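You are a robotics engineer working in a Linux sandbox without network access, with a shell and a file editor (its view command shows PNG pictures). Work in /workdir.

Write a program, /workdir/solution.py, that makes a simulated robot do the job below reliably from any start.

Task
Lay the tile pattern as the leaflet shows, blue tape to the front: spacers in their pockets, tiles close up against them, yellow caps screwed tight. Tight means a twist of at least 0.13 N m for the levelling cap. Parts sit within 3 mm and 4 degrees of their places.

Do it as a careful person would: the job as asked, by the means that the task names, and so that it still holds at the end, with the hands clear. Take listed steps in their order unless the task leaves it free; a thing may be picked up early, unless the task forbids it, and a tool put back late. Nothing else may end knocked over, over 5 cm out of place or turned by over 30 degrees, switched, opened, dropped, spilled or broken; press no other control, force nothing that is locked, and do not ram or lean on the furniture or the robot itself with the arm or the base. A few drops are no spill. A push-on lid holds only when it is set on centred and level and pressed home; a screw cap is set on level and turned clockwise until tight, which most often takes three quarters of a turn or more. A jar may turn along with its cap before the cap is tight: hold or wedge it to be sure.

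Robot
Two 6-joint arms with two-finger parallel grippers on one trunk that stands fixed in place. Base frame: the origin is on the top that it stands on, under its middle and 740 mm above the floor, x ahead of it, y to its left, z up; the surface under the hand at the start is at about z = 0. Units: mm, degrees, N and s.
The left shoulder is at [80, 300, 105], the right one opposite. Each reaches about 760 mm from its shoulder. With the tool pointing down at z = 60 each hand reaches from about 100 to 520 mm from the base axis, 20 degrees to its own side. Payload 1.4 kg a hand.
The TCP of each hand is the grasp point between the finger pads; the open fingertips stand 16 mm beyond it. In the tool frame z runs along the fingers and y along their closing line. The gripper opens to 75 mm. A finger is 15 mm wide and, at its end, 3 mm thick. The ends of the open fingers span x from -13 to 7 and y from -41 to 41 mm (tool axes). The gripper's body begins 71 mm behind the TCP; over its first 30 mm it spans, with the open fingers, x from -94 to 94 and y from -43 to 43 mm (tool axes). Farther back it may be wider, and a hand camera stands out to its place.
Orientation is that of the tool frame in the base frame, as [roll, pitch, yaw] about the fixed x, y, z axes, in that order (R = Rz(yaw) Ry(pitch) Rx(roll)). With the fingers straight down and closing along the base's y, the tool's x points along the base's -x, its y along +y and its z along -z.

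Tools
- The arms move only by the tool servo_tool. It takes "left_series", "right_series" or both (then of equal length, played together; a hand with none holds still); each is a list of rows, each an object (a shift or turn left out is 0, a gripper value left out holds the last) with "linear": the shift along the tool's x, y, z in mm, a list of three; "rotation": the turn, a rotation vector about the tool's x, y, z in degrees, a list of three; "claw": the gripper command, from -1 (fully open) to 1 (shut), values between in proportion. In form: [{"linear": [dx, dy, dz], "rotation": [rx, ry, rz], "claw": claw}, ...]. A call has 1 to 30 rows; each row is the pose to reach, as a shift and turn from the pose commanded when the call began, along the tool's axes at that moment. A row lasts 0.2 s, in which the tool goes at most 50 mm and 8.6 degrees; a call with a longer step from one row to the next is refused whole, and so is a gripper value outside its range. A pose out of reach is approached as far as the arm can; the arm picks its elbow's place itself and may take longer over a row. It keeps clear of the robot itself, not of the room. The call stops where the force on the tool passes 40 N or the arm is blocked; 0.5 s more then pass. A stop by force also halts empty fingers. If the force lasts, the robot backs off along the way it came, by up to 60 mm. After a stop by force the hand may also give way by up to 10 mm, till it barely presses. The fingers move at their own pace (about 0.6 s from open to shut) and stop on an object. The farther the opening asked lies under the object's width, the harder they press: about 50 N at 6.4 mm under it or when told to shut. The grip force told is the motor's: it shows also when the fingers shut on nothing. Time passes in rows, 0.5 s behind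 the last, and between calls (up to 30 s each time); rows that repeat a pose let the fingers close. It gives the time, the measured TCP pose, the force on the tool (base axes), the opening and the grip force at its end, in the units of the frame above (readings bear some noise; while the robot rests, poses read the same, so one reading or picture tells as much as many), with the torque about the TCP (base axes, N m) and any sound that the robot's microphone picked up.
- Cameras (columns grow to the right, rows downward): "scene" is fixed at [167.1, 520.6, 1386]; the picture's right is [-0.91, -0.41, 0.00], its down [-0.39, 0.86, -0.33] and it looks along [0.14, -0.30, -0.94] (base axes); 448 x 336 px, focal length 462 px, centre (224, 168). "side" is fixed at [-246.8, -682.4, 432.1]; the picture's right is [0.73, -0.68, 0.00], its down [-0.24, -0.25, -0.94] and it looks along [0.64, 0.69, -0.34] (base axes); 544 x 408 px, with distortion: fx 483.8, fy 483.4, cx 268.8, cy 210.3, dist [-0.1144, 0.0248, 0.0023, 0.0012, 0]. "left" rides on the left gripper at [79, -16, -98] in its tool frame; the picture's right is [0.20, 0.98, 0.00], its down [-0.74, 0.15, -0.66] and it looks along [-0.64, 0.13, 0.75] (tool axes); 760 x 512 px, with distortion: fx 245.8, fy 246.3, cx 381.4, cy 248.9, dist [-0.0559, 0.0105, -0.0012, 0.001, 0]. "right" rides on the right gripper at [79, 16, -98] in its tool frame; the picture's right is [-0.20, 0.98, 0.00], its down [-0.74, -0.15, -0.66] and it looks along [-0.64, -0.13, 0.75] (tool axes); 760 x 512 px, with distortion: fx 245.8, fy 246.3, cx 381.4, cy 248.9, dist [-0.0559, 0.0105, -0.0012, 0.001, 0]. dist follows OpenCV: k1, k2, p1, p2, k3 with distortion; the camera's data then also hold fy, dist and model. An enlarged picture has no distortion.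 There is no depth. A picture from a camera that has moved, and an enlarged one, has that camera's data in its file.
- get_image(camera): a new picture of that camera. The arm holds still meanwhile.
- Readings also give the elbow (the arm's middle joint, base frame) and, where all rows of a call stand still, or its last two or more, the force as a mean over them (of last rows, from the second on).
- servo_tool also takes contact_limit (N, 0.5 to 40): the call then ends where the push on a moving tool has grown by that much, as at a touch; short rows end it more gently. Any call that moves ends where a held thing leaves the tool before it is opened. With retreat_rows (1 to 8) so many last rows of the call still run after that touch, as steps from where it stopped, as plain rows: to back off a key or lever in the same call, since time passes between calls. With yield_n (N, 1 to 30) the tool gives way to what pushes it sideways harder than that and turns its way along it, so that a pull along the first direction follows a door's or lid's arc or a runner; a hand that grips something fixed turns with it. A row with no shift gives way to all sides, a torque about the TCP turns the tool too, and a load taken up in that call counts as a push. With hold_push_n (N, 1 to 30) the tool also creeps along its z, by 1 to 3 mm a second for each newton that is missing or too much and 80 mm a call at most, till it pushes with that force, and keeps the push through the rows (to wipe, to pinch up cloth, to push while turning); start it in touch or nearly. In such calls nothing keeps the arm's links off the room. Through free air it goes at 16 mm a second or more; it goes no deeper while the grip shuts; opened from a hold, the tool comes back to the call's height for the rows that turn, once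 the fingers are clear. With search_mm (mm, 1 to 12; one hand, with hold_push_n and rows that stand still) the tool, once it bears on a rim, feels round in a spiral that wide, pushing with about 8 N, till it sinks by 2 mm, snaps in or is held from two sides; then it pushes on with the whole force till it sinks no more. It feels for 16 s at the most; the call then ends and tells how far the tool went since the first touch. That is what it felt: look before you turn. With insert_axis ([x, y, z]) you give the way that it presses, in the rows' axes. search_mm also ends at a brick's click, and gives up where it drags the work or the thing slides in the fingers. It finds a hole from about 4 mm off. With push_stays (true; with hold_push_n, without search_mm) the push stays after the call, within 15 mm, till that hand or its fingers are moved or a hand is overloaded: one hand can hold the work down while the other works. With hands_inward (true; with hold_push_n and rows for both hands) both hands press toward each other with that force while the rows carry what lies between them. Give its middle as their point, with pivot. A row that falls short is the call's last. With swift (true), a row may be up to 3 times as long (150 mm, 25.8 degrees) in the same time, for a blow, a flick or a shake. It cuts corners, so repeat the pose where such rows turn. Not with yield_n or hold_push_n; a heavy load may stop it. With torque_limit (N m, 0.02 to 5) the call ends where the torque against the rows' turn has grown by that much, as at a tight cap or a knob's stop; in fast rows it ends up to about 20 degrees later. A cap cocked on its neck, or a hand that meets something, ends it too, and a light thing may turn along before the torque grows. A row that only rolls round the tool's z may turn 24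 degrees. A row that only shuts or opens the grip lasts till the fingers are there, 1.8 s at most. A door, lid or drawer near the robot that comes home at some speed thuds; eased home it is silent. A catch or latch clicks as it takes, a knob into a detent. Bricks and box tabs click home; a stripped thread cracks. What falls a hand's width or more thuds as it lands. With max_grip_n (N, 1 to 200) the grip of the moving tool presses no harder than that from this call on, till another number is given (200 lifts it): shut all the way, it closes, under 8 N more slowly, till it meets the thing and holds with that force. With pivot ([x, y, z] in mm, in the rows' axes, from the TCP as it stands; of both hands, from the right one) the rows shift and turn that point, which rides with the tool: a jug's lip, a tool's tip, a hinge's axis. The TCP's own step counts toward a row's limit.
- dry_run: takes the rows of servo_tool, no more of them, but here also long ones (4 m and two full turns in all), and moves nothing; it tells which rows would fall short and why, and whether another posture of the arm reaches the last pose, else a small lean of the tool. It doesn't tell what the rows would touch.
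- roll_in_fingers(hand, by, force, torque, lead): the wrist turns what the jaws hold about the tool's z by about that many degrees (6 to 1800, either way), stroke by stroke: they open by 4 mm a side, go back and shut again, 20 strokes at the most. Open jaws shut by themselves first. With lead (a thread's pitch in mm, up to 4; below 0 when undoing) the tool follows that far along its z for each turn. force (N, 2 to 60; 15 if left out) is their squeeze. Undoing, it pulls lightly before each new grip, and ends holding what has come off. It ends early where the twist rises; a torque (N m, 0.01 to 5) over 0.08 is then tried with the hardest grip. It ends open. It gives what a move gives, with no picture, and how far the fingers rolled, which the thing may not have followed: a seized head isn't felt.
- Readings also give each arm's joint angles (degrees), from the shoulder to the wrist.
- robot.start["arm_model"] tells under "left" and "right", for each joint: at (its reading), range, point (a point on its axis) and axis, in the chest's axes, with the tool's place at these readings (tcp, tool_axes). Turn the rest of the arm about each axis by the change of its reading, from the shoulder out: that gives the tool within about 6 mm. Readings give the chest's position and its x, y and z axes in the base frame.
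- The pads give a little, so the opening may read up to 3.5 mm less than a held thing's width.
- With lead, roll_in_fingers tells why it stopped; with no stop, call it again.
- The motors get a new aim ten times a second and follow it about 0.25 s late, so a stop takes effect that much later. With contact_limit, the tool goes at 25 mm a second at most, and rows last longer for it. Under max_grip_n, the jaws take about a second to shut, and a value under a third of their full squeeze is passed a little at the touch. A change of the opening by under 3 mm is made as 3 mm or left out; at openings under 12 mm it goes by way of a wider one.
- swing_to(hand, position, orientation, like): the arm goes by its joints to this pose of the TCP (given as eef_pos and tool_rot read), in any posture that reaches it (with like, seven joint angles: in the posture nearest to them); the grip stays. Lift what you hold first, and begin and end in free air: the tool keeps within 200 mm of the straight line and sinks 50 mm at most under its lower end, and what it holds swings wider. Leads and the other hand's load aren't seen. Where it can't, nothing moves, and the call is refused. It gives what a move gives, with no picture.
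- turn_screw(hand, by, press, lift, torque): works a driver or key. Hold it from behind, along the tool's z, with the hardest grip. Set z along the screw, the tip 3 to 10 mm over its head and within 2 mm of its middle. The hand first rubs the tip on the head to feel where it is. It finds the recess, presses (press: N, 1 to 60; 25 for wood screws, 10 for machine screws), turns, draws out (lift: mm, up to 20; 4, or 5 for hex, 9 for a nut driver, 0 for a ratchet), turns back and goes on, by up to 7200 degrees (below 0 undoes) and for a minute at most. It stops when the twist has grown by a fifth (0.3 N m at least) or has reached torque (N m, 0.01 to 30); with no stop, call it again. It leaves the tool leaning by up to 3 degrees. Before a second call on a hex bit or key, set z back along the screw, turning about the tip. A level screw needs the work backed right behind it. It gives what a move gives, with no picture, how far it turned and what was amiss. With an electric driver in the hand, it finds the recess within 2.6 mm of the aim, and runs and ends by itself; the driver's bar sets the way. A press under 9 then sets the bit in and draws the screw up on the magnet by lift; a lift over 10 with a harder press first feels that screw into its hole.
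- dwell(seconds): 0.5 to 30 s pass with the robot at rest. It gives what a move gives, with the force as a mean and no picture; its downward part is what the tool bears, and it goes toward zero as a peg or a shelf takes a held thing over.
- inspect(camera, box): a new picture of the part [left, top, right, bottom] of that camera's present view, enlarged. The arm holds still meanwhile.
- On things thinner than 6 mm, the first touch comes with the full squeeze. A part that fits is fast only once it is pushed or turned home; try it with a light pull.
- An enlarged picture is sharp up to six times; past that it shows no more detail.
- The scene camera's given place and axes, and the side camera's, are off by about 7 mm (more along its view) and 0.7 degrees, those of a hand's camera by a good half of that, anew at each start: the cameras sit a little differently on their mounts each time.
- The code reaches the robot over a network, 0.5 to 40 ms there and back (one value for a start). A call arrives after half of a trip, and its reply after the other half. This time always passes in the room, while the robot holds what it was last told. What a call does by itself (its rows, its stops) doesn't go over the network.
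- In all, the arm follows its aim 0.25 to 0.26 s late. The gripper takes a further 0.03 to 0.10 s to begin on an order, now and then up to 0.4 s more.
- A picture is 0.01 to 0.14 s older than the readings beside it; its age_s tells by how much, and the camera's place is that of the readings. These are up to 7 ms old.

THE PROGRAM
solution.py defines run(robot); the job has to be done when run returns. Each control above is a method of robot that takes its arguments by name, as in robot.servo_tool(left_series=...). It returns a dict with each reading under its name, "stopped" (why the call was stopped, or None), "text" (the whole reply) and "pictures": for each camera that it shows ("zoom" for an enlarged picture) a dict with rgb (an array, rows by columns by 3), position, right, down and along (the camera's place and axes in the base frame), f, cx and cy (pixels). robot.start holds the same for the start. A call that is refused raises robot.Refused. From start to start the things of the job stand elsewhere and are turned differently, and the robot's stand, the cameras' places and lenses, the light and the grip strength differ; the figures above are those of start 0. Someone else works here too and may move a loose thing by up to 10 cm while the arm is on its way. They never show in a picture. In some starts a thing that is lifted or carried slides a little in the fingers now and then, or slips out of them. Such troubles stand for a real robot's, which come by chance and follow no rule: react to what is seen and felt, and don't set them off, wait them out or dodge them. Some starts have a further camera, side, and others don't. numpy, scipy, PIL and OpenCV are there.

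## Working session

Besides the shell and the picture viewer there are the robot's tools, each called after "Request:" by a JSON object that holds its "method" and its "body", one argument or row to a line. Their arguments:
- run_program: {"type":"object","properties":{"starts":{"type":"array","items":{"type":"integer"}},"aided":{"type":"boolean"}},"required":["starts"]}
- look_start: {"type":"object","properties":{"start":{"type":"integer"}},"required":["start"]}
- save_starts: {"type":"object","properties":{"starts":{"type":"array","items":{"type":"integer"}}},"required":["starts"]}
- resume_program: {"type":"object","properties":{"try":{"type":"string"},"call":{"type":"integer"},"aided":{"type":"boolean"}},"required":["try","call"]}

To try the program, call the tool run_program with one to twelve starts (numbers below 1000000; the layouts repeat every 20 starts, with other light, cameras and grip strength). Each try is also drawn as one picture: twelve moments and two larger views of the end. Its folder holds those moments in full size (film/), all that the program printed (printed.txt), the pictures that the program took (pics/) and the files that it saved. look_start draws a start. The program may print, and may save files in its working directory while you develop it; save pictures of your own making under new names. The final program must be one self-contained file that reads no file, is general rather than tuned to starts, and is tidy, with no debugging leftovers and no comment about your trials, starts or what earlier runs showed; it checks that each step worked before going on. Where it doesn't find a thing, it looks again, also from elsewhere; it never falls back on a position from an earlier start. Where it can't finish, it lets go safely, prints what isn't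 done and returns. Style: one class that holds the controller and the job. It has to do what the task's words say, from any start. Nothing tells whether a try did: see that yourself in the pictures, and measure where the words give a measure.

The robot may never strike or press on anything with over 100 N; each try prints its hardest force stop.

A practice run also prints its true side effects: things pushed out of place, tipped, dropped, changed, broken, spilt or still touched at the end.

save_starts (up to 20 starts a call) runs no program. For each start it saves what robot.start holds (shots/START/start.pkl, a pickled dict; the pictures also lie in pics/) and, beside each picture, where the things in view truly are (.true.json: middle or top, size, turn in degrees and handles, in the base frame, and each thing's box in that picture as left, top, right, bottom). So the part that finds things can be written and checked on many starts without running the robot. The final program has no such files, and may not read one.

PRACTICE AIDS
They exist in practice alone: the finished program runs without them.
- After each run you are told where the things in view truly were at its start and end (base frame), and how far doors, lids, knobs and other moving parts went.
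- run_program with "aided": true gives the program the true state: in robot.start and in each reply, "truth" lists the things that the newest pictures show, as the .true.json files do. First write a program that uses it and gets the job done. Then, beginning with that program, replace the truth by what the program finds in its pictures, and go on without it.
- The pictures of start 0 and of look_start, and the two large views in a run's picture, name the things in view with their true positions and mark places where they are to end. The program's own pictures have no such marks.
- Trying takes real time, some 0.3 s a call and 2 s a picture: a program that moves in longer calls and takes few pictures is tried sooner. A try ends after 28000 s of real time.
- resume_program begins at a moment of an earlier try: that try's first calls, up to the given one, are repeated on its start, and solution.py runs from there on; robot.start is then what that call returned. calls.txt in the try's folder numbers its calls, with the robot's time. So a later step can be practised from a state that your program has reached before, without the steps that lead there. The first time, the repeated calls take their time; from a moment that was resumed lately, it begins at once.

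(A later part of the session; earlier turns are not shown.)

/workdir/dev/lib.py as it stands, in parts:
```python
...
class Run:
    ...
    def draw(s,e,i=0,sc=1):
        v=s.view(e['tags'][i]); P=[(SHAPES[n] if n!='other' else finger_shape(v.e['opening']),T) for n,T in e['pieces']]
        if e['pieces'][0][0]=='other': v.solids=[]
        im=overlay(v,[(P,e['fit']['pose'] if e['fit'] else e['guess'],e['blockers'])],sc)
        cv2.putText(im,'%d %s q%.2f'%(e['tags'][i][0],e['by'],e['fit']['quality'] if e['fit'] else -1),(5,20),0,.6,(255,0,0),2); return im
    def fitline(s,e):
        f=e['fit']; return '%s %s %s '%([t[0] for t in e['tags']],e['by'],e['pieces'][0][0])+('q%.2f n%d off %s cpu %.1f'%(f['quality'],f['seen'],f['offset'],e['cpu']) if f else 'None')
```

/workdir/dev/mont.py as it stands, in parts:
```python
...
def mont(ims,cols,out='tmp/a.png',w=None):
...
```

```bash
cd /workdir && cat src/f_look.py src/g_plan.py
```

```text
    # Looking

    def look(self, arm, points=None):
        """A picture from the hand: the whole of it, or the part that shows these points, enlarged."""
        camera = self.hand(arm) @ arm.camera
        if points is None:
            picture = self.robot.get_image(camera=arm.name)["pictures"][arm.name]
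        else:
            pixels, size = project(arm.lens, apply(inv(camera), points)), arm.lens.size
            extent = size * np.clip((np.ptp(pixels, axis=0) / size).max(), 1 / 5, 0.9)
            corner = np.clip((pixels.min(0) + pixels.max(0) - extent) / 2, 0, size - extent)
            box = np.r_[corner, corner + extent].round().tolist()
            picture = self.robot.inspect(camera=arm.name, box=box)["pictures"]["zoom"]
        return make_view(picture, camera, posed(gripper_solids(self.opening(arm)), inv(arm.camera)))

    def look_closely(self, arm, kind, *poses, margin=8):
        cloud = SHAPES[kind].cloud
        box = grid(*zip(cloud.min(0) - [margin, margin, 0], cloud.max(0) + [margin, margin, 0]))
        return self.look(arm, np.concatenate([apply(pose, box) for pose in poses]))

    def outlook(self, arm, spot, turn=0):
        """A pose from which the camera sees this spot clear of the fingers, or None."""
        point, choices = np.r_[spot, self.level], grid(span(100, 20), np.arange(0, 26, 5))
        toward = bearing(point - arm.foot)
        poses = twist(np.outer(toward + choices[:, 0], np.eye(6)[5])) @ twist(np.outer(-choices[:, 1], np.eye(6)[4])) @ DOWN
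        poses[:, :3, 3] = point - poses[:, :3, :3] @ (arm.camera[:3, 3] + 230 * np.array([-0.33, 0, 0.944]))
        cost = strain(arm, poses) + choices[:, 1] + 0.12 * np.abs(choices[:, 0] - turn)
        cost[poses[:, 2, 3] < self.level + 70] = np.inf
        return poses[cost.argmin()] if cost.min() < np.inf else None

    # Calibrating

    def find_board(self):
        """Finds the board in the scene camera's picture, or else with the hands' cameras."""
        def views():
            picture = self.robot.get_image(camera="scene")["pictures"]["scene"]
            yield make_view(picture, camera_pose(picture))
            for spot, arm in itertools.product(grid([300, 400], [0, 120, -120]), self.arms.values()):
                pose = self.outlook(arm, spot)
                if pose is not None:
                    self.travel(arm, pose)
                    yield self.look(arm)

        for view in views():
            fit = board_by_its_tape(view, self.level)
            if fit and fit.quality > 0.35:
                self.board = levelled(fit.pose)
                return
        raise RuntimeError("the board is not to be seen")

    def find_fingers(self, arm):
        """Learns how the camera sits on the hand from a picture of the open fingers."""
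        hand = self.hand(arm)
        view = self.look(arm, apply(hand, grid([-12, 16], [-52, 52], [0, 24])))
        view.solids = []
        offsets = grid(span(12, 1.2), span(11, 1.2), span(14, 1.2), [0], [0], [0])
        fingers = [(finger_shape(self.opening(arm)), np.eye(4))]
        fit = locate([view], fingers, hand, offsets, 1.2, [8, 8, 8, 0.03, 0.03, 0.03], finest=0.4)
        if not fit or fit.quality < 0.6:
            return False
        arm.camera = inv(twist(fit.offset)) @ arm.camera
        return True

    def calibrate_arm(self, arm):
        """Looks at the board from various postures and fits the arm's model to what it saw."""
        fingers_found = False
        for number, (turn, lean, roll, height, back) in enumerate(POSTURES):
            toward = bearing(self.board[:3, 3] - arm.foot)
            above = frame(*self.board[:3, 3] + [0, 0, height], toward)
            poses = np.array([above @ frame(x=-nearer, yaw=-turn * SIDE[arm.name]) @ twist([-back, 0, 0, roll, -lean - more, 0]) @ DOWN
                              for more in (0, 8, 16) for nearer in range(0, 220, 10)])
            usable = strain(arm, poses) < np.inf
            if not usable.any():
                continue
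            self.travel(arm, poses[usable.argmax()], opening=FULL_OPENING)
            fingers_found = fingers_found or number > 1 and self.find_fingers(arm)
            view = self.look(arm)
            if len(arm.sightings) < 3:
                offsets = grid(span(60, 7), span(60, 7), span(12, 12), span(4, 4), span(4, 4), span(9, 3))
                fit = locate([view], alone("board"), self.board, offsets, 7, [40, 40, 20, 5, 5, 6], tries=6, finest=1.5)
            else:
                offsets = grid(span(18, 4), span(18, 4), span(8, 8), span(2, 2), span(2, 2), span(3, 1.5))
                fit = locate([view], alone("board"), self.board, offsets, 4, [15, 15, 10, 2, 2, 3], finest=1.5)
            if fit and fit.quality > 0.4:
                doubt = np.hypot(fit.doubt, [0.4, 0.4, 0.4, 0.08, 0.08, 0.08])
                arm.sightings.append(Record(angles=arm.motors - arm.play, board=inv(view.pose) @ fit.pose, doubt=doubt))
                self.board = calibrate(self.arms.values(), self.board)
                self.level = self.board[2, 3]

    # Finding the parts

    def survey(self, arm, spot, turn=0):
        """Notes the parts that can be seen about this spot."""
        pose = self.outlook(arm, spot, turn)
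        if pose is None:
            return
        self.travel(arm, pose, opening=FULL_OPENING)
        noted = []
        for found in parts_in(self.look(arm), self.level - BOARD_THICKNESS):
            known = next((part for part in self.parts if same_spot(part, found)), None)
            if known is None and not found.sure:
                self.hints.append(found)
            elif known is None:
                self.parts.append(found)
                noted.append(found)
            elif found.sure and not known.slot and not any(known is part for part in noted):
                known.hues = np.array([min(known.hues[0], found.hues[0]), max(known.hues[1], found.hues[1])])
                if found.clarity > 0.9 * known.clarity:
                    known.pose, known.clarity = found.pose, found.clarity
                noted.append(known)

    def missing(self):
        sorts = [sort_of(part) for part in self.parts]
        return [sort for sort, count in STOCK.items() if sorts.count(sort) < count]

    def forget(self, part):
        """The part is not where it was; the search for it begins there."""
        self.parts = [other for other in self.parts if other is not part]
        part.clarity = 100
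        self.hints.append(part)

    def take_stock(self):
        """Looks till all parts are known: where there are hints of a missing one, then everywhere, from several sides."""
        spots = None
        for turn, _ in itertools.product((0, 70, -70), range(16)):
            missing = self.missing()
            if not missing:
                self.hints = []
                return
            kinds = {sort if sort in GRIP else "tile" for sort in missing}
            if spots is None or turn != spots.turn:
                pale = [part for part in self.parts if sort_of(part) == "cream" and not part.slot and "tile" in kinds]
                first = sorted(self.hints, key=lambda hint: -hint.clarity)
                first = [hint for hint in first if hint.kind in kinds and not any(same_spot(hint, part) for part in self.parts)]
                first = [hint.pose[:2, 3] for hint in first[:5] + pale * (len(pale) > STOCK["cream"] or turn != 0)]
                others = grid([230, 400], span(450, 150))
                spots = Record(turn=turn, left=first + sorted(others, key=lambda spot: norm(spot - first[0]) if first else 0))
            if spots.left:
                spot = spots.left.pop(0)
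                self.survey(self.arms["left" if spot[1] > 0 else "right"], spot, turn)

    # Seeing things close by

    def on_board(self, part):
        return part.in_hand is None and (np.abs(inv(self.board) @ part.pose[:, 3])[:2] < [168, 115]).all()

    def blockers(self, *ignored):
        """The solids of all parts but these."""
        others = [part for part in self.parts if not any(part is one for one in ignored)]
        return [planes for part in others for planes in posed(SHAPES[part.kind].solids, part.pose)]

    def sight_board(self, views, ignored=None):
        """Finds the board anew, with what lies on it, as seen from where the hand is now."""
        riders = [part for part in self.parts if self.on_board(part)]
        shown = [part for part in riders if part is not ignored]
        pieces = alone("board") + [(SHAPES[part.kind], inv(self.board) @ part.pose) for part in shown]
        for reach, grain in ((6, 2), (110, 6)):
            offsets = grid(span(reach, grain), span(reach, grain), span(3, 3), [0], [0], span(reach / 5, grain / 2))
            fit = locate(views, pieces, self.board, offsets, grain, [reach, reach, 4, 1, 1, reach / 4], self.blockers(*shown), 2, 0.7)
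            if fit and fit.quality > 0.42:
                for part in riders:
                    part.pose = fit.pose @ inv(self.board) @ part.pose
                self.board = fit.pose
                return
        raise RuntimeError("the board is not where it was")

    def sight_part(self, views, part, reach, tilt=1.0):
        """Finds a part that lies within reach of where it is thought to be."""
        kind, grain = part.kind, max(1.5, reach / 7)
        turn = {"tile": 0.7 * reach, "spacer": 1.5 * reach, "cap": 0.01}[kind]
        tilts = span(2 * tilt, 5)
        offsets = grid(span(reach, grain), span(reach, grain), span(reach / 2, 2 * grain), tilts, tilts, span(turn, 2 * grain))
        spread, blockers = np.array([reach, reach, 4, tilt, tilt, turn]), self.blockers(part)
        fit = locate(views, alone(kind), part.pose, offsets, grain, spread, blockers, tries=3)
        if not fit or fit.quality < 0.45:
            return False
        part.pose = polish(views, alone(kind), fit, part.pose, spread, blockers).pose
        return True

    def sight_held(self, arm, views):
        """Finds how the held part sits in the fingers."""
        part, hand = arm.held, self.hand(arm)
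        pinch = frame(z=GRIP[part.kind].tips + 4, yaw=bearing(inv(part.in_hand)[:3, 1]) - 90)
        spin = {"tile": 1, "spacer": 10, "cap": 0.01}[part.kind]
        pieces, guess, spread = [(SHAPES[part.kind], inv(pinch))], hand @ part.in_hand @ pinch, np.array([5, 2, 5, 1.5, 8, spin])
        offsets = grid(span(9, 1.5), span(3, 1.5), span(9, 1.5), [0], span(15, 3.75), span(spin, 5))
        fit = locate(views, pieces, guess, offsets, 1.5, spread, tries=3)
        if not fit or fit.quality < 0.45:
            raise RuntimeError(f"the {part.kind} is not seen in the fingers")
        part.pose = polish(views, pieces, fit, guess, spread).pose @ inv(pinch)
        part.in_hand = inv(hand) @ part.pose

    # Planning

    def efforts(self, arm, part, pose, rise, opening, *ignored):
        """What each grip on a part at this pose costs the arm, by heading and lean; infinite where it can't be had."""
        grips = grips_on(part.kind)
        hands = pose @ grips.reshape(-1, 4, 4)
        if norm(pose[:2, 3] - arm.foot[:2]) > 640:
            return np.full(grips.shape[:2], np.inf)
        cost = np.maximum(strain(arm, hands), strain(arm, frame(z=rise + 6) @ hands))
        others = [other for other in self.parts if not any(other is one for one in (part, *ignored))]
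        rails = SHAPES["board"].cloud[SHAPES["board"].cloud[:, 2] > 5]
        points = np.concatenate([apply(self.board, rails)] + [apply(other.pose, SHAPES[other.kind].cloud) for other in others])
        points = points[norm(points[:, :2] - pose[:2, 3], axis=1) < 140]
        cost += np.where(in_the_way(hands, opening, points, 1), np.inf, 10.0 * in_the_way(hands, opening, points, 7))
        return cost.reshape(grips.shape[:2]) + 0.5 * LEANS

    def route(self, part, start, place, rise):
        """The cheapest way for one arm to carry a part from a pose to a place on the board."""
        grip, best = GRIP[part.kind], Record(cost=np.inf)
        for arm in self.arms.values():
            taking = self.efforts(arm, part, start, 0, grip.wide) + 2 * (arm is not self.active)
            if taking.min() == np.inf:
                continue
            setting = self.efforts(arm, part, self.board @ place, rise, grip.loose, *self.spacers_under(part, place))
            costs = np.array([taking + np.roll(setting, -turn * len(setting) // grip.alike, 0) for turn in range(grip.alike)])
            turn, heading, lean = np.unravel_index(costs.argmin(), costs.shape)
            if costs.min() < best.cost:
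                best = Record(cost=costs.min(), arm=arm, grip=grips_on(part.kind)[heading, lean], rise=rise,
                              place=place @ frame(yaw=turn * 360 / grip.alike))
        return best

    def spacers_under(self, part, place):
        middle = (self.board @ place)[:2, 3]
        return [other for other in self.parts if part.kind == "cap" and other.kind == "spacer" and norm(other.pose[:2, 3] - middle) < 5]

    def resting_places(self, part):
        """Free places on the board, or for a cap on a tile, where a part may wait; those between the arms come first."""
        others = [other for other in self.parts if other is not part and self.on_board(other)]
        if part.kind == "cap":
            places = [levelled(inv(self.board) @ other.pose, HEIGHT["tile"]) for other in others if other.kind == "tile" and other.slot]
            others = [other for other in others if other.kind != "tile"]
        elif part.kind == "spacer":
            places = [frame(u, v) for u, v in grid(span(110, 55), span(80, 80)) if abs(u) != 55 or v]
        else:
            places = [frame(u, v, 0, yaw) for u, v, yaw in grid(span(90, 45), [-80, 80], span(20, 20))]
            places += [frame(u, v, 0, yaw) for u, v, yaw in grid([-108, 108], [-55, 0, 55], [60, 90, 120])]
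        points = np.concatenate([np.full((1, 3), 1000.0)] + [apply(inv(self.board) @ other.pose, SHAPES[other.kind].cloud) for other in others])
        size = SHAPES[part.kind].cloud.max(0)[:2]
        places = [place for place in places if (np.abs(apply(inv(place), points))[:, :2] > size + 6).any(1).all()
                  and (np.abs(apply(place, rectangle(*size, 0)))[:, :2] < [152, 125]).all()]
        return sorted(places, key=lambda place: max(norm((self.board @ place)[:2, 3] - arm.foot[:2]) for arm in self.arms.values()))

    def relay(self, part, slot):
        """The first half of the cheapest way to a slot by a resting place."""
        best, total, count = None, np.inf, 0
        for place in self.resting_places(part):
            first = self.route(part, part.pose, place, 13)
            cost = first.cost + (self.route(part, self.board @ place, slot.place, slot.rise).cost if first.cost < np.inf else 0)
            if cost < total:
                best, total = first, cost
            count += cost < np.inf
            if count == 8:
                break
        return best

    def next_move(self, step):
        """Shares the loose parts out among the open slots; gives a part, its slot in this step and the way to go."""
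        slots = [slot for slots in self.steps for slot in slots if slot.part is None and slot.kind == step[0].kind]
        parts = [part for part in self.parts if part.kind == step[0].kind and not part.slot]
        routes = [[self.route(part, part.pose, slot.place, slot.rise) if sort_of(part) == slot.sort else None for part in parts]
                  for slot in slots]
        costs = np.array([[min(route.cost, 100) if route else 1e4 for route in row] for row in routes]).reshape(len(slots), len(parts))
        costs -= 200 * np.outer([any(slot is one for one in step) for slot in slots], [self.on_board(part) for part in parts])
        moves = [(slots[i], parts[j], routes[i][j]) for i, j in zip(*linear_sum_assignment(costs))
                 if routes[i][j] and any(slots[i] is slot for slot in step)]
        for slot, part, route in sorted(moves, key=lambda move: (move[2].cost < np.inf, not self.on_board(move[1]),
                                                                 move[0].place[0, 3] == 0, move[2].cost)):
            if route.cost < np.inf:
                return part, slot, route
            route = self.relay(part, slot)
            if route:
                return part, None, route
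        raise RuntimeError(f"no {step[0].kind} can be brought to its place")
```

```bash
cd /workdir && cat src/h_work.py dev/lib.py dev/mont.py; for s in 5 9 3 11; do echo == $s; cat runs/012_start$s/notes.txt; done
```

```text
    # Taking and setting down

    def take(self, arm, part, grip):
        """Grips a part after a close look at it."""
        kind = part.kind
        self.travel(arm, frame(z=HEIGHT[kind] - GRIP[kind].tips + 22) @ part.pose @ grip, opening=GRIP[kind].wide)
        sort, view = sort_of(part), self.look_closely(arm, kind, part.pose, margin=16)
        if not self.sight_part([view], part, 14):
            self.forget(part)
            raise RuntimeError(f"the {kind} is not where it was")
        hues = glaze_hues(view, part.pose)
        part.hues = np.array([min(part.hues[0], hues[0]), max(part.hues[1], hues[1])])
        if sort_of(part) != sort:
            raise RuntimeError("the tile has another colour")
        self.aim(arm, part.pose @ grip, 1.2)
        self.set_fingers(arm, 0)
        if not -5 < self.opening(arm) - GRIP[kind].width < 3:
            self.forget(part)
            raise RuntimeError(f"the fingers missed the {kind}")
        in_hand = inv(self.hand(arm)) @ part.pose
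        part.in_hand = frame(y=-apply(in_hand, [0, 0, GRIP[kind].tips])[1]) @ in_hand
        arm.held = part

    def sight_both(self, arm, place):
        """Sees the held part and the board; gives the hand's pose that has the part at the place."""
        part = arm.held
        part.pose = self.hand(arm) @ part.in_hand
        views = [self.look(arm), self.look_closely(arm, part.kind, part.pose, self.board @ place)]
        self.sight_held(arm, views[1:])
        self.sight_board(views)
        return self.board @ place @ inv(part.in_hand)

    def wiggle(self, arm, target):
        """Small, fading circles, in which a part that bears on a bevel slides down it."""
        angles, radii = np.arange(12) * np.pi / 3, np.linspace(2, 0, 12)
        middle = frame(*target[:3, 3])
        self.move(arm, *[middle @ frame(r * np.cos(a), r * np.sin(a), 0, 0.5 * r * np.sin(0.5 * a)) @ inv(middle) @ target
                         for a, r in zip(angles, radii)])

    def set_down(self, arm, place, rise):
        """Lowers the held part from that height into a place on the board and lets go once it is down."""
        part = arm.held
        self.travel(arm, frame(z=rise + 8) @ self.board @ place @ inv(part.in_hand))
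        for _ in range(4):
            goal = self.sight_both(arm, place)
            self.aim(arm, frame(z=rise) @ goal, 0.7)
            self.move(arm, frame(z=-2) @ goal, step=5)
            if self.hand(arm)[2, 3] - goal[2, 3] > 0.7:
                self.wiggle(arm, frame(z=-2) @ goal)
            self.sight_both(arm, place)
            if (inv(self.board @ place) @ part.pose)[2, 3] < 1.2:
                return self.let_go(arm)
            self.move(arm, frame(z=rise + 8) @ goal)
        raise RuntimeError(f"the {part.kind} does not go down")

    def let_go(self, arm):
        """Opens the fingers, lifts them and looks where the part has stayed."""
        part, kind = arm.held, arm.held.kind
        self.set_fingers(arm, GRIP[kind].loose)
        arm.held = part.in_hand = None
        self.move(arm, frame(z=HEIGHT[kind] - GRIP[kind].tips + 22) @ true_chain(arm, arm.goal[None])[0][0])
        self.check(arm, part)

    def check(self, arm, part):
        """Measures where a part lies on the board."""
        views = [self.look(arm), self.look_closely(arm, part.kind, part.pose)]
        self.sight_board(views, part)
        if not self.sight_part(views[1:], part, 6, tilt=3):
            self.forget(part)
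            raise RuntimeError(f"the {part.kind} is not where it was set down")

    def offset(self, part, place):
        """A part's shift from a place, its turn from it and its tilt."""
        pose = inv(self.board @ place) @ part.pose
        return pose[:3, 3], wrap(yaw_of(pose), 360 / GRIP[part.kind].alike), tilt_of(pose)

    def push_home(self, part, slot):
        """Pushes a tile of an outer row against its spacers with the shut fingers."""
        side = np.sign(slot.home[1, 3])
        for _ in range(4):
            shift, turn, _ = self.offset(part, slot.home)
            gap, slope = side * shift[1], side * np.radians(turn)
            if gap + 45 * abs(slope) < 1.1:
                return
            along = np.clip(1040 * slope / max(gap, 0.5), -34, 34)
            way = gap + slope * along + (0.2 if slot.home[0, 3] else 1.5)
            touch = self.board @ slot.home @ frame(shift[0] + along + np.clip(along, -5, 5), side * (28.6 + gap + slope * along), 1)
            start, near, end = (touch @ frame(y=side * y) for y in (5, 0.5, -way))
            costs = {hand: np.maximum(self.efforts(arm, part, start, 8, 0), self.efforts(arm, part, end, 0, 0)) + 20 * (arm is not self.active)
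                     for hand, arm in self.arms.items()}
            hand = min(costs, key=lambda name: costs[name].min())
            if costs[hand].min() == np.inf:
                raise RuntimeError("the tile can't be pushed")
            arm, grip = self.arms[hand], grips_on("tile")[np.unravel_index(costs[hand].argmin(), costs[hand].shape)]
            above = frame(z=26) @ start @ grip
            if arm is not self.active or norm(untwist(inv(above) @ self.hand(arm))[3:]) > 25:
                self.travel(arm, above, opening=0)
                self.check(arm, part)
                continue
            self.move(arm, above, opening=0)
            self.aim(arm, start @ grip, 1.2)
            self.move(arm, near @ grip, step=2.5)
            self.trim(arm)
            self.move(arm, end @ grip, step=2)
            self.move(arm, end @ frame(y=3 * side) @ grip, above)
            part.pose = self.board @ slot.home @ frame(shift[0], 0, 0, yaw_of(inv(self.board @ slot.home) @ part.pose) - turn)
            self.check(arm, part)

    # The job

    def bring(self, part, slot, route):
        """Carries a part along a route, and sees to it that it sits in its slot, if it has one."""
        self.take(route.arm, part, route.grip)
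        self.set_down(route.arm, route.place, route.rise)
        if slot is None:
            return
        if part.kind == "tile" and slot.home[1, 3]:
            self.push_home(part, slot)
        shift, turn, tilt = self.offset(part, slot.home)
        if norm(shift[:2]) > 2.4 or shift[2] > 1.3 or abs(turn) > 3.2 or tilt > 3:
            raise RuntimeError(f"the {part.kind} does not sit in its place")
        part.pose = self.board @ levelled(inv(self.board) @ part.pose, slot.home[2, 3])
        part.slot, slot.part = slot, part

    def recover(self):
        """Sets down what a hand still holds, and lifts the open hand."""
        for arm in self.arms.values():
            part = arm.held
            if part and abs(self.opening(arm) - GRIP[part.kind].width) > 5:
                part.pose, part.in_hand, arm.held = self.hand(arm) @ part.in_hand, None, None
                self.forget(part)
            elif part:
                turned = [place @ frame(yaw=turn) for place in self.resting_places(part) for turn in range(0, 360, 360 // GRIP[part.kind].alike)]
                costs = strain(arm, frame(z=10) @ self.board @ np.array(turned) @ inv(part.in_hand))
                self.set_down(arm, turned[costs.argmin()], 13)
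            elif arm is self.active and self.opening(arm) < 70:
                self.set_fingers(arm, min(self.opening(arm) + 8, FULL_OPENING))

    def do_step(self, step):
        """Fills the slots of one of the leaflet's steps."""
        setbacks = 0
        while any(slot.part is None for slot in step):
            try:
                self.take_stock()
                self.bring(*self.next_move(step))
            except RuntimeError:
                setbacks += 1
                if setbacks > 8:
                    raise
                self.recover()

    def prepare(self):
        """Calibrates both arms and finds the board and the parts."""
        for arm in self.arms.values():
            self.park(arm)
        self.find_board()
        for arm in self.arms.values():
            self.calibrate_arm(arm)
            for x, y in ((400, 270), (400, 420), (250, 420), (250, 270)):
                self.survey(arm, [x, self.board[1, 3] + y * SIDE[arm.name]])
import sys,time,os,pickle,json,glob; sys.path.insert(0,'/workdir/dev')
exec(''.join(open(f'/workdir/src/{n}.py').read() for n in('a_head','b_shapes','c_vision','d_kin')))
from vlib import loadpic,mont
np.set_printoptions(precision=2,suppress=True,linewidth=200)
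def overlay(view,items,s=1,crop=None):
    im=cv2.resize(np.clip(view.image[:,:,::-1],0,255).astype(np.uint8),None,fx=s,fy=s,interpolation=cv2.INTER_CUBIC)
    for (pieces,pose,*bl),col in zip(items,itertools.cycle([(255,0,255),(255,128,0),(0,0,255)])):
        m=outline(view,pieces,pose,4/s,bl[0] if bl else ())
        for u in project(view,apply(inv(view.pose)@pose,m.points))*s: im[int(u[1]),int(u[0])]=col
    return im
def shape_opt(groups,make,g0,gs,spread,reaches,verbose=True):
    """groups: list of Record(views=[(view,arg)], pose, blockers). make(g,arg)->shape"""
    g=np.array(g0,float); gs=np.array(gs,float); free=np.nonzero(gs>0)[0]
    for G in groups: G.off=np.zeros(6)
    for reach in reaches:
        obs=[]
        for gi,G in enumerate(groups):
            pose=G.pose@twist(G.off)
            for v,arg in G.views:
                S=make(g,arg); m=outline(v,[(S,np.eye(4))],pose,4,getattr(G,'blockers',()))
                if len(m.points)<6: continue
                tc=inv(v.pose); eye=inv(tc@pose)[:3,3]
                def E(S): return np.r_[S.edges,flank_edges(S,eye)]
                e=E(S)[m.index]; t=norm(m.points-e[:,:3],axis=1)/norm(e[:,3:6]-e[:,:3],axis=1)
                loc=apply(tc@pose,m.points); px=project(v,loc); w=project(v,apply(tc@pose,m.points+.1*m.ways))-px; w/=norm(w,axis=1)[:,None]+1e-12; n=np.c_[w[:,1],-w[:,0]]
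                win=np.maximum(reach*v.focal[0]/loc[:,2],2.); pl,stg=crossings(v,px,w,win,m.signs)
                vo=stg*np.exp(-.5*(pl/(win[:,None]*.6))**2); b=vo.argmax(1); r=np.arange(len(b)); d=pl[r,b]; wt=vo[r,b]
                Jp=np.stack([((project(v,apply(tc@G.pose@twist(G.off+.01*k),m.points))-px)*n).sum(1)/.01 for k in np.eye(6)],1)
                Jg=[]
                for k in free:
                    g2=g.copy(); g2[k]+=.01; e2=E(make(g2,arg))[m.index]; P=e2[:,:3]+t[:,None]*(e2[:,3:6]-e2[:,:3]); Jg.append(((project(v,apply(tc@pose,P))-px)*n).sum(1)/.01)
                obs.append((gi,np.array(Jg).T,Jp,d,wt,m.index,d*loc[:,2]/v.focal[0]))
        N=len(free)+6*len(groups); H=np.zeros((N,N)); bb=np.zeros(N)
        for gi,Jg,Jp,d,wt,_,_ in obs:
            idx=np.r_[np.arange(len(free)),len(free)+6*gi+np.arange(6)]; J=np.c_[Jg,Jp]; H[np.ix_(idx,idx)]+=J.T@(J*wt[:,None]); bb[idx]+=J.T@(wt*d)
        pr=1/np.r_[gs[free],np.tile(spread,len(groups))]**2; x0=np.r_[(g-g0)[free],np.concatenate([G.off for G in groups])]
        dx=np.linalg.solve(H+np.diag(pr),bb-pr*x0); g[free]+=dx[:len(free)]
        for gi,G in enumerate(groups): G.off+=dx[len(free)+6*gi:][:6]
    if verbose: print('g',g,'q %.2f'%np.mean(np.concatenate([o[4] for o in obs])),'rms px %.2f'%np.sqrt(np.average(np.concatenate([o[3] for o in obs])**2,weights=np.concatenate([o[4] for o in obs]))),'\n sd',np.sqrt(np.diag(inv(H+np.diag(pr))))[:len(free)])
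    return g,obs
class Run:
    def __init__(s,d):
        s.d=d if os.path.isdir(d) else glob.glob(f'/workdir/runs/{d}')[0]; s.D=pickle.load(open(s.d+'/log.pkl','rb')); s.log=s.D['log']
        s.views={e['tag']:e for e in s.log if e['kind']=='view'}; s.fits=[e for e in s.log if e['kind']=='fit']
        fs=sorted(glob.glob(s.d+'/pics/*.png'),key=lambda f:int(os.path.basename(f).split('_')[0])); tags=s.D.get('pics') or list(s.views); s.files=dict(zip(tags[::-1],fs[::-1]))
    def file(s,tag): return s.files[tag]
    def view(s,tag):
        if isinstance(tag,int): tag=[t for t in s.views if t[0]==tag][0]
        e=s.views[tag]; v=make_view(loadpic(s.file(tag)),e['pose'],posed(gripper_solids(e['opening']),inv(e['arm']['camera']))); v.e=e; return v
    def arm(s,h): return Record(**s.D['arms'][h])
    def draw(s,e,i=0,sc=1):
        v=s.view(e['tags'][i]); P=[(SHAPES[n] if n!='other' else finger_shape(v.e['opening']),T) for n,T in e['pieces']]
        if e['pieces'][0][0]=='other': v.solids=[]
        im=overlay(v,[(P,e['fit']['pose'] if e['fit'] else e['guess'],e['blockers'])],sc)
        cv2.putText(im,'%d %s q%.2f'%(e['tags'][i][0],e['by'],e['fit']['quality'] if e['fit'] else -1),(5,20),0,.6,(255,0,0),2); return im
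    def fitline(s,e):
        f=e['fit']; return '%s %s %s '%([t[0] for t in e['tags']],e['by'],e['pieces'][0][0])+('q%.2f n%d off %s cpu %.1f'%(f['quality'],f['seen'],f['offset'],e['cpu']) if f else 'None')
import sys,cv2,numpy as np
def mont(ims,cols,out='tmp/a.png',w=None):
    ims=[cv2.imread(i) if isinstance(i,str) else i for i in ims]
    ims=[cv2.cvtColor(i,cv2.COLOR_GRAY2BGR) if i.ndim==2 else i for i in ims]
    W=w or max(i.shape[1] for i in ims)
    ims=[cv2.resize(i,(W,int(round(i.shape[0]*W/i.shape[1]))),interpolation=cv2.INTER_AREA if i.shape[1]>W else cv2.INTER_CUBIC) for i in ims]
    H=max(i.shape[0] for i in ims)
    ims=[cv2.copyMakeBorder(i,0,H-i.shape[0],0,0,cv2.BORDER_CONSTANT) for i in ims]
    while len(ims)%cols: ims.append(np.zeros_like(ims[0]))
    cv2.imwrite(out,np.vstack([np.hstack(ims[r:r+cols]) for r in range(0,len(ims),cols)]))
if __name__=='__main__':
    mont(sys.argv[3:],int(sys.argv[1]),w=int(sys.argv[2]) or None)
== 5
[27 41s] survey left 400.0 310.3 0 3 missing ['spacer', 'cap', 'green', 'red', 'cream']
[29 44s] survey left 400.0 460.3 0 4 missing ['spacer', 'cap', 'green', 'red', 'cream']
[31 48s] survey left 250.0 460.3 0 5 missing ['spacer', 'cap', 'green', 'cream']
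[33 52s] survey left 250.0 310.3 0 6 missing ['spacer', 'cap', 'green', 'cream']
[53 93s] survey right 400.0 -230.8 0 12 missing ['spacer', 'cap', 'green', 'cream']
[55 97s] survey right 400.0 -380.8 0 13 missing ['spacer', 'cap', 'green']
[57 100s] survey right 250.0 -380.8 0 15 missing ['spacer', 'green']
[59 105s] survey right 250.0 -230.8 0 16 missing ['spacer']
[61 108s] survey right 492.8 -311.0 0 17 missing []
[61 108s] bring spacer 255.5 -312.3 right cost 0 lean 0 to 52.0 -27.0 -4.0 
[65 117s]   aim x2 -0.3 -0.4 -0.4 0.0 -0.4 -0.2
[66 118s]   took; seen off 1.1 -1.4 -0.0 -0.1 -0.3 -0.5 width 6.1
== 9
[22 41s] survey left 400.0 215.8 0 2 missing ['spacer', 'cap', 'green', 'red', 'cream']
[24 45s] survey left 400.0 365.8 0 2 missing ['spacer', 'cap', 'green', 'red', 'cream']
[26 48s] survey left 250.0 365.8 0 5 missing ['spacer', 'cap', 'green', 'red', 'cream']
[28 52s] survey left 250.0 215.8 0 6 missing ['spacer', 'cap', 'green', 'red', 'cream']
[48 94s] survey right 400.0 -326.7 0 11 missing ['spacer', 'cap', 'green', 'red']
[50 98s] survey right 400.0 -476.7 0 11 missing ['spacer', 'cap', 'green', 'red']
[52 102s] survey right 250.0 -476.7 0 15 missing ['green', 'red']
[54 105s] survey right 250.0 -326.7 0 17 missing ['red']
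[57 110s] survey left 354.7 311.5 0 17 missing []
[57 110s] bring spacer 351.2 -413.4 right cost 2 lean 0 to -52.0 -27.0 -4.0 
[64 125s]   aim x4 0.0 0.4 0.5 0.1 0.2 -0.0
[65 126s]   took; seen off 2.1 1.5 -0.3 -0.1 -0.3 0.0 width 6.2
== 3
[22 40s] survey left 400.0 384.4 0 3 missing ['spacer', 'cap', 'green', 'red', 'cream']
[24 44s] survey left 400.0 534.4 0 4 missing ['spacer', 'cap', 'green', 'red', 'cream']
[26 48s] survey left 250.0 534.4 0 5 missing ['spacer', 'cap', 'green', 'cream']
[28 51s] survey left 250.0 384.4 0 6 missing ['spacer', 'cap', 'green', 'cream']
[53 94s] survey right 400.0 -150.6 0 13 missing ['spacer', 'cap', 'green']
[55 97s] survey right 400.0 -300.6 0 14 missing ['spacer', 'cap', 'green']
[57 101s] survey right 250.0 -300.6 0 16 missing ['spacer', 'green']
[59 105s] survey right 250.0 -150.6 0 17 missing ['green']
[62 112s] survey left 300.3 519.3 0 17 missing []
[62 112s] bring spacer 403.5 -226.5 right cost 2 lean 0 to 110.0 -80.0 0.0 RELAY
[67 126s]   aim x2 -0.4 -1.0 -0.5 0.1 -0.1 0.0
[68 127s]   took; seen off 2.3 -1.1 -4.8 0.1 0.4 -0.1 width 5.9
== 11
[22 42s] survey left 400.0 311.9 0 2 missing ['spacer', 'cap', 'green', 'red', 'cream']
[24 45s] survey left 400.0 461.9 0 3 missing ['spacer', 'cap', 'green', 'red', 'cream']
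[26 49s] survey left 250.0 461.9 0 5 missing ['spacer', 'cap', 'green', 'red', 'cream']
[28 53s] survey left 250.0 311.9 0 6 missing ['spacer', 'cap', 'green', 'red', 'cream']
[49 95s] survey right 400.0 -231.8 0 11 missing ['spacer', 'cap', 'green', 'red']
[51 99s] survey right 400.0 -381.8 0 11 missing ['spacer', 'cap', 'green', 'red']
[53 102s] survey right 250.0 -381.8 0 14 missing ['spacer', 'green', 'red']
[55 106s] survey right 250.0 -231.8 0 17 missing ['red']
[57 110s] survey right 361.3 -164.5 0 17 missing ['red']
[60 116s] survey left 374.5 491.2 0 17 missing ['red']
[62 119s] survey left 424.9 472.9 0 17 missing ['red']
[64 122s] survey left 320.9 342.0 0 17 missing []
[64 122s] bring spacer 367.1 -265.4 right cost 2 lean 0 to -52.0 -27.0 -4.0 
[68 132s]   aim x1 0.4 0.7 0.7 0.1 0.0 -0.0
[69 133s]   took; seen off 0.3 -0.5 -1.9 -0.0 -0.1 0.1 width 6.1
```

```bash
cd /workdir && sed -i 's/self.blockers(\*shown), 2, 0.7)/self.blockers(*shown), tries=2, finest=0.7)/' src/f_look.py && cat > dev/show.py <<'E'
# python3 dev/show.py run n0 n1 [by-filter] [cols] : draws fits whose last picture is in calls n0..n1
import sys; sys.path.insert(0,'/workdir/dev')
from lib import *
r=Run(sys.argv[1]); n0,n1=int(sys.argv[2]),int(sys.argv[3]); by=sys.argv[4] if len(sys.argv)>4 else ''
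ims=[]
for e in r.fits:
    if n0<=e['tags'][-1][0]<=n1 and (not by or any(b in e['by'] for b in by.split(','))):
        print(r.fitline(e))
        for i in range(len(e['tags'])): ims.append(r.draw(e,i))
cols=int(sys.argv[5]) if len(sys.argv)>5 else 2
mont(ims[:12],cols,w=760 if cols<3 else 600)
E
python3 dev/show.py 012_start5 62 70; tail -12 runs/012_start5/calls.txt | cut -c1-200; ls runs/012_start5/pics | tail -5
```

```text
[63] sight_part spacer q0.76 n348 off [ 1.06 -1.37 -0.01 -0.09 -0.29 -0.44] cpu 0.3
[69] sight_held spacer q0.74 n296 off [ 0.53  0.12  0.05  0.22 -0.01 -0.04] cpu 0.4
58 104.6 s servo_tool
59 104.6 s get_image
60 108.5 s servo_tool
61 108.5 s get_image
62 113.2 s servo_tool
63 113.2 s inspect
64 115.9 s servo_tool
65 117.4 s servo_tool
66 118.3 s servo_tool
67 124.8 s servo_tool
68 124.8 s get_image
69 124.8 s inspect
077_zoom.png
083_right.json
083_right.png
084_zoom.json
084_zoom.png
```

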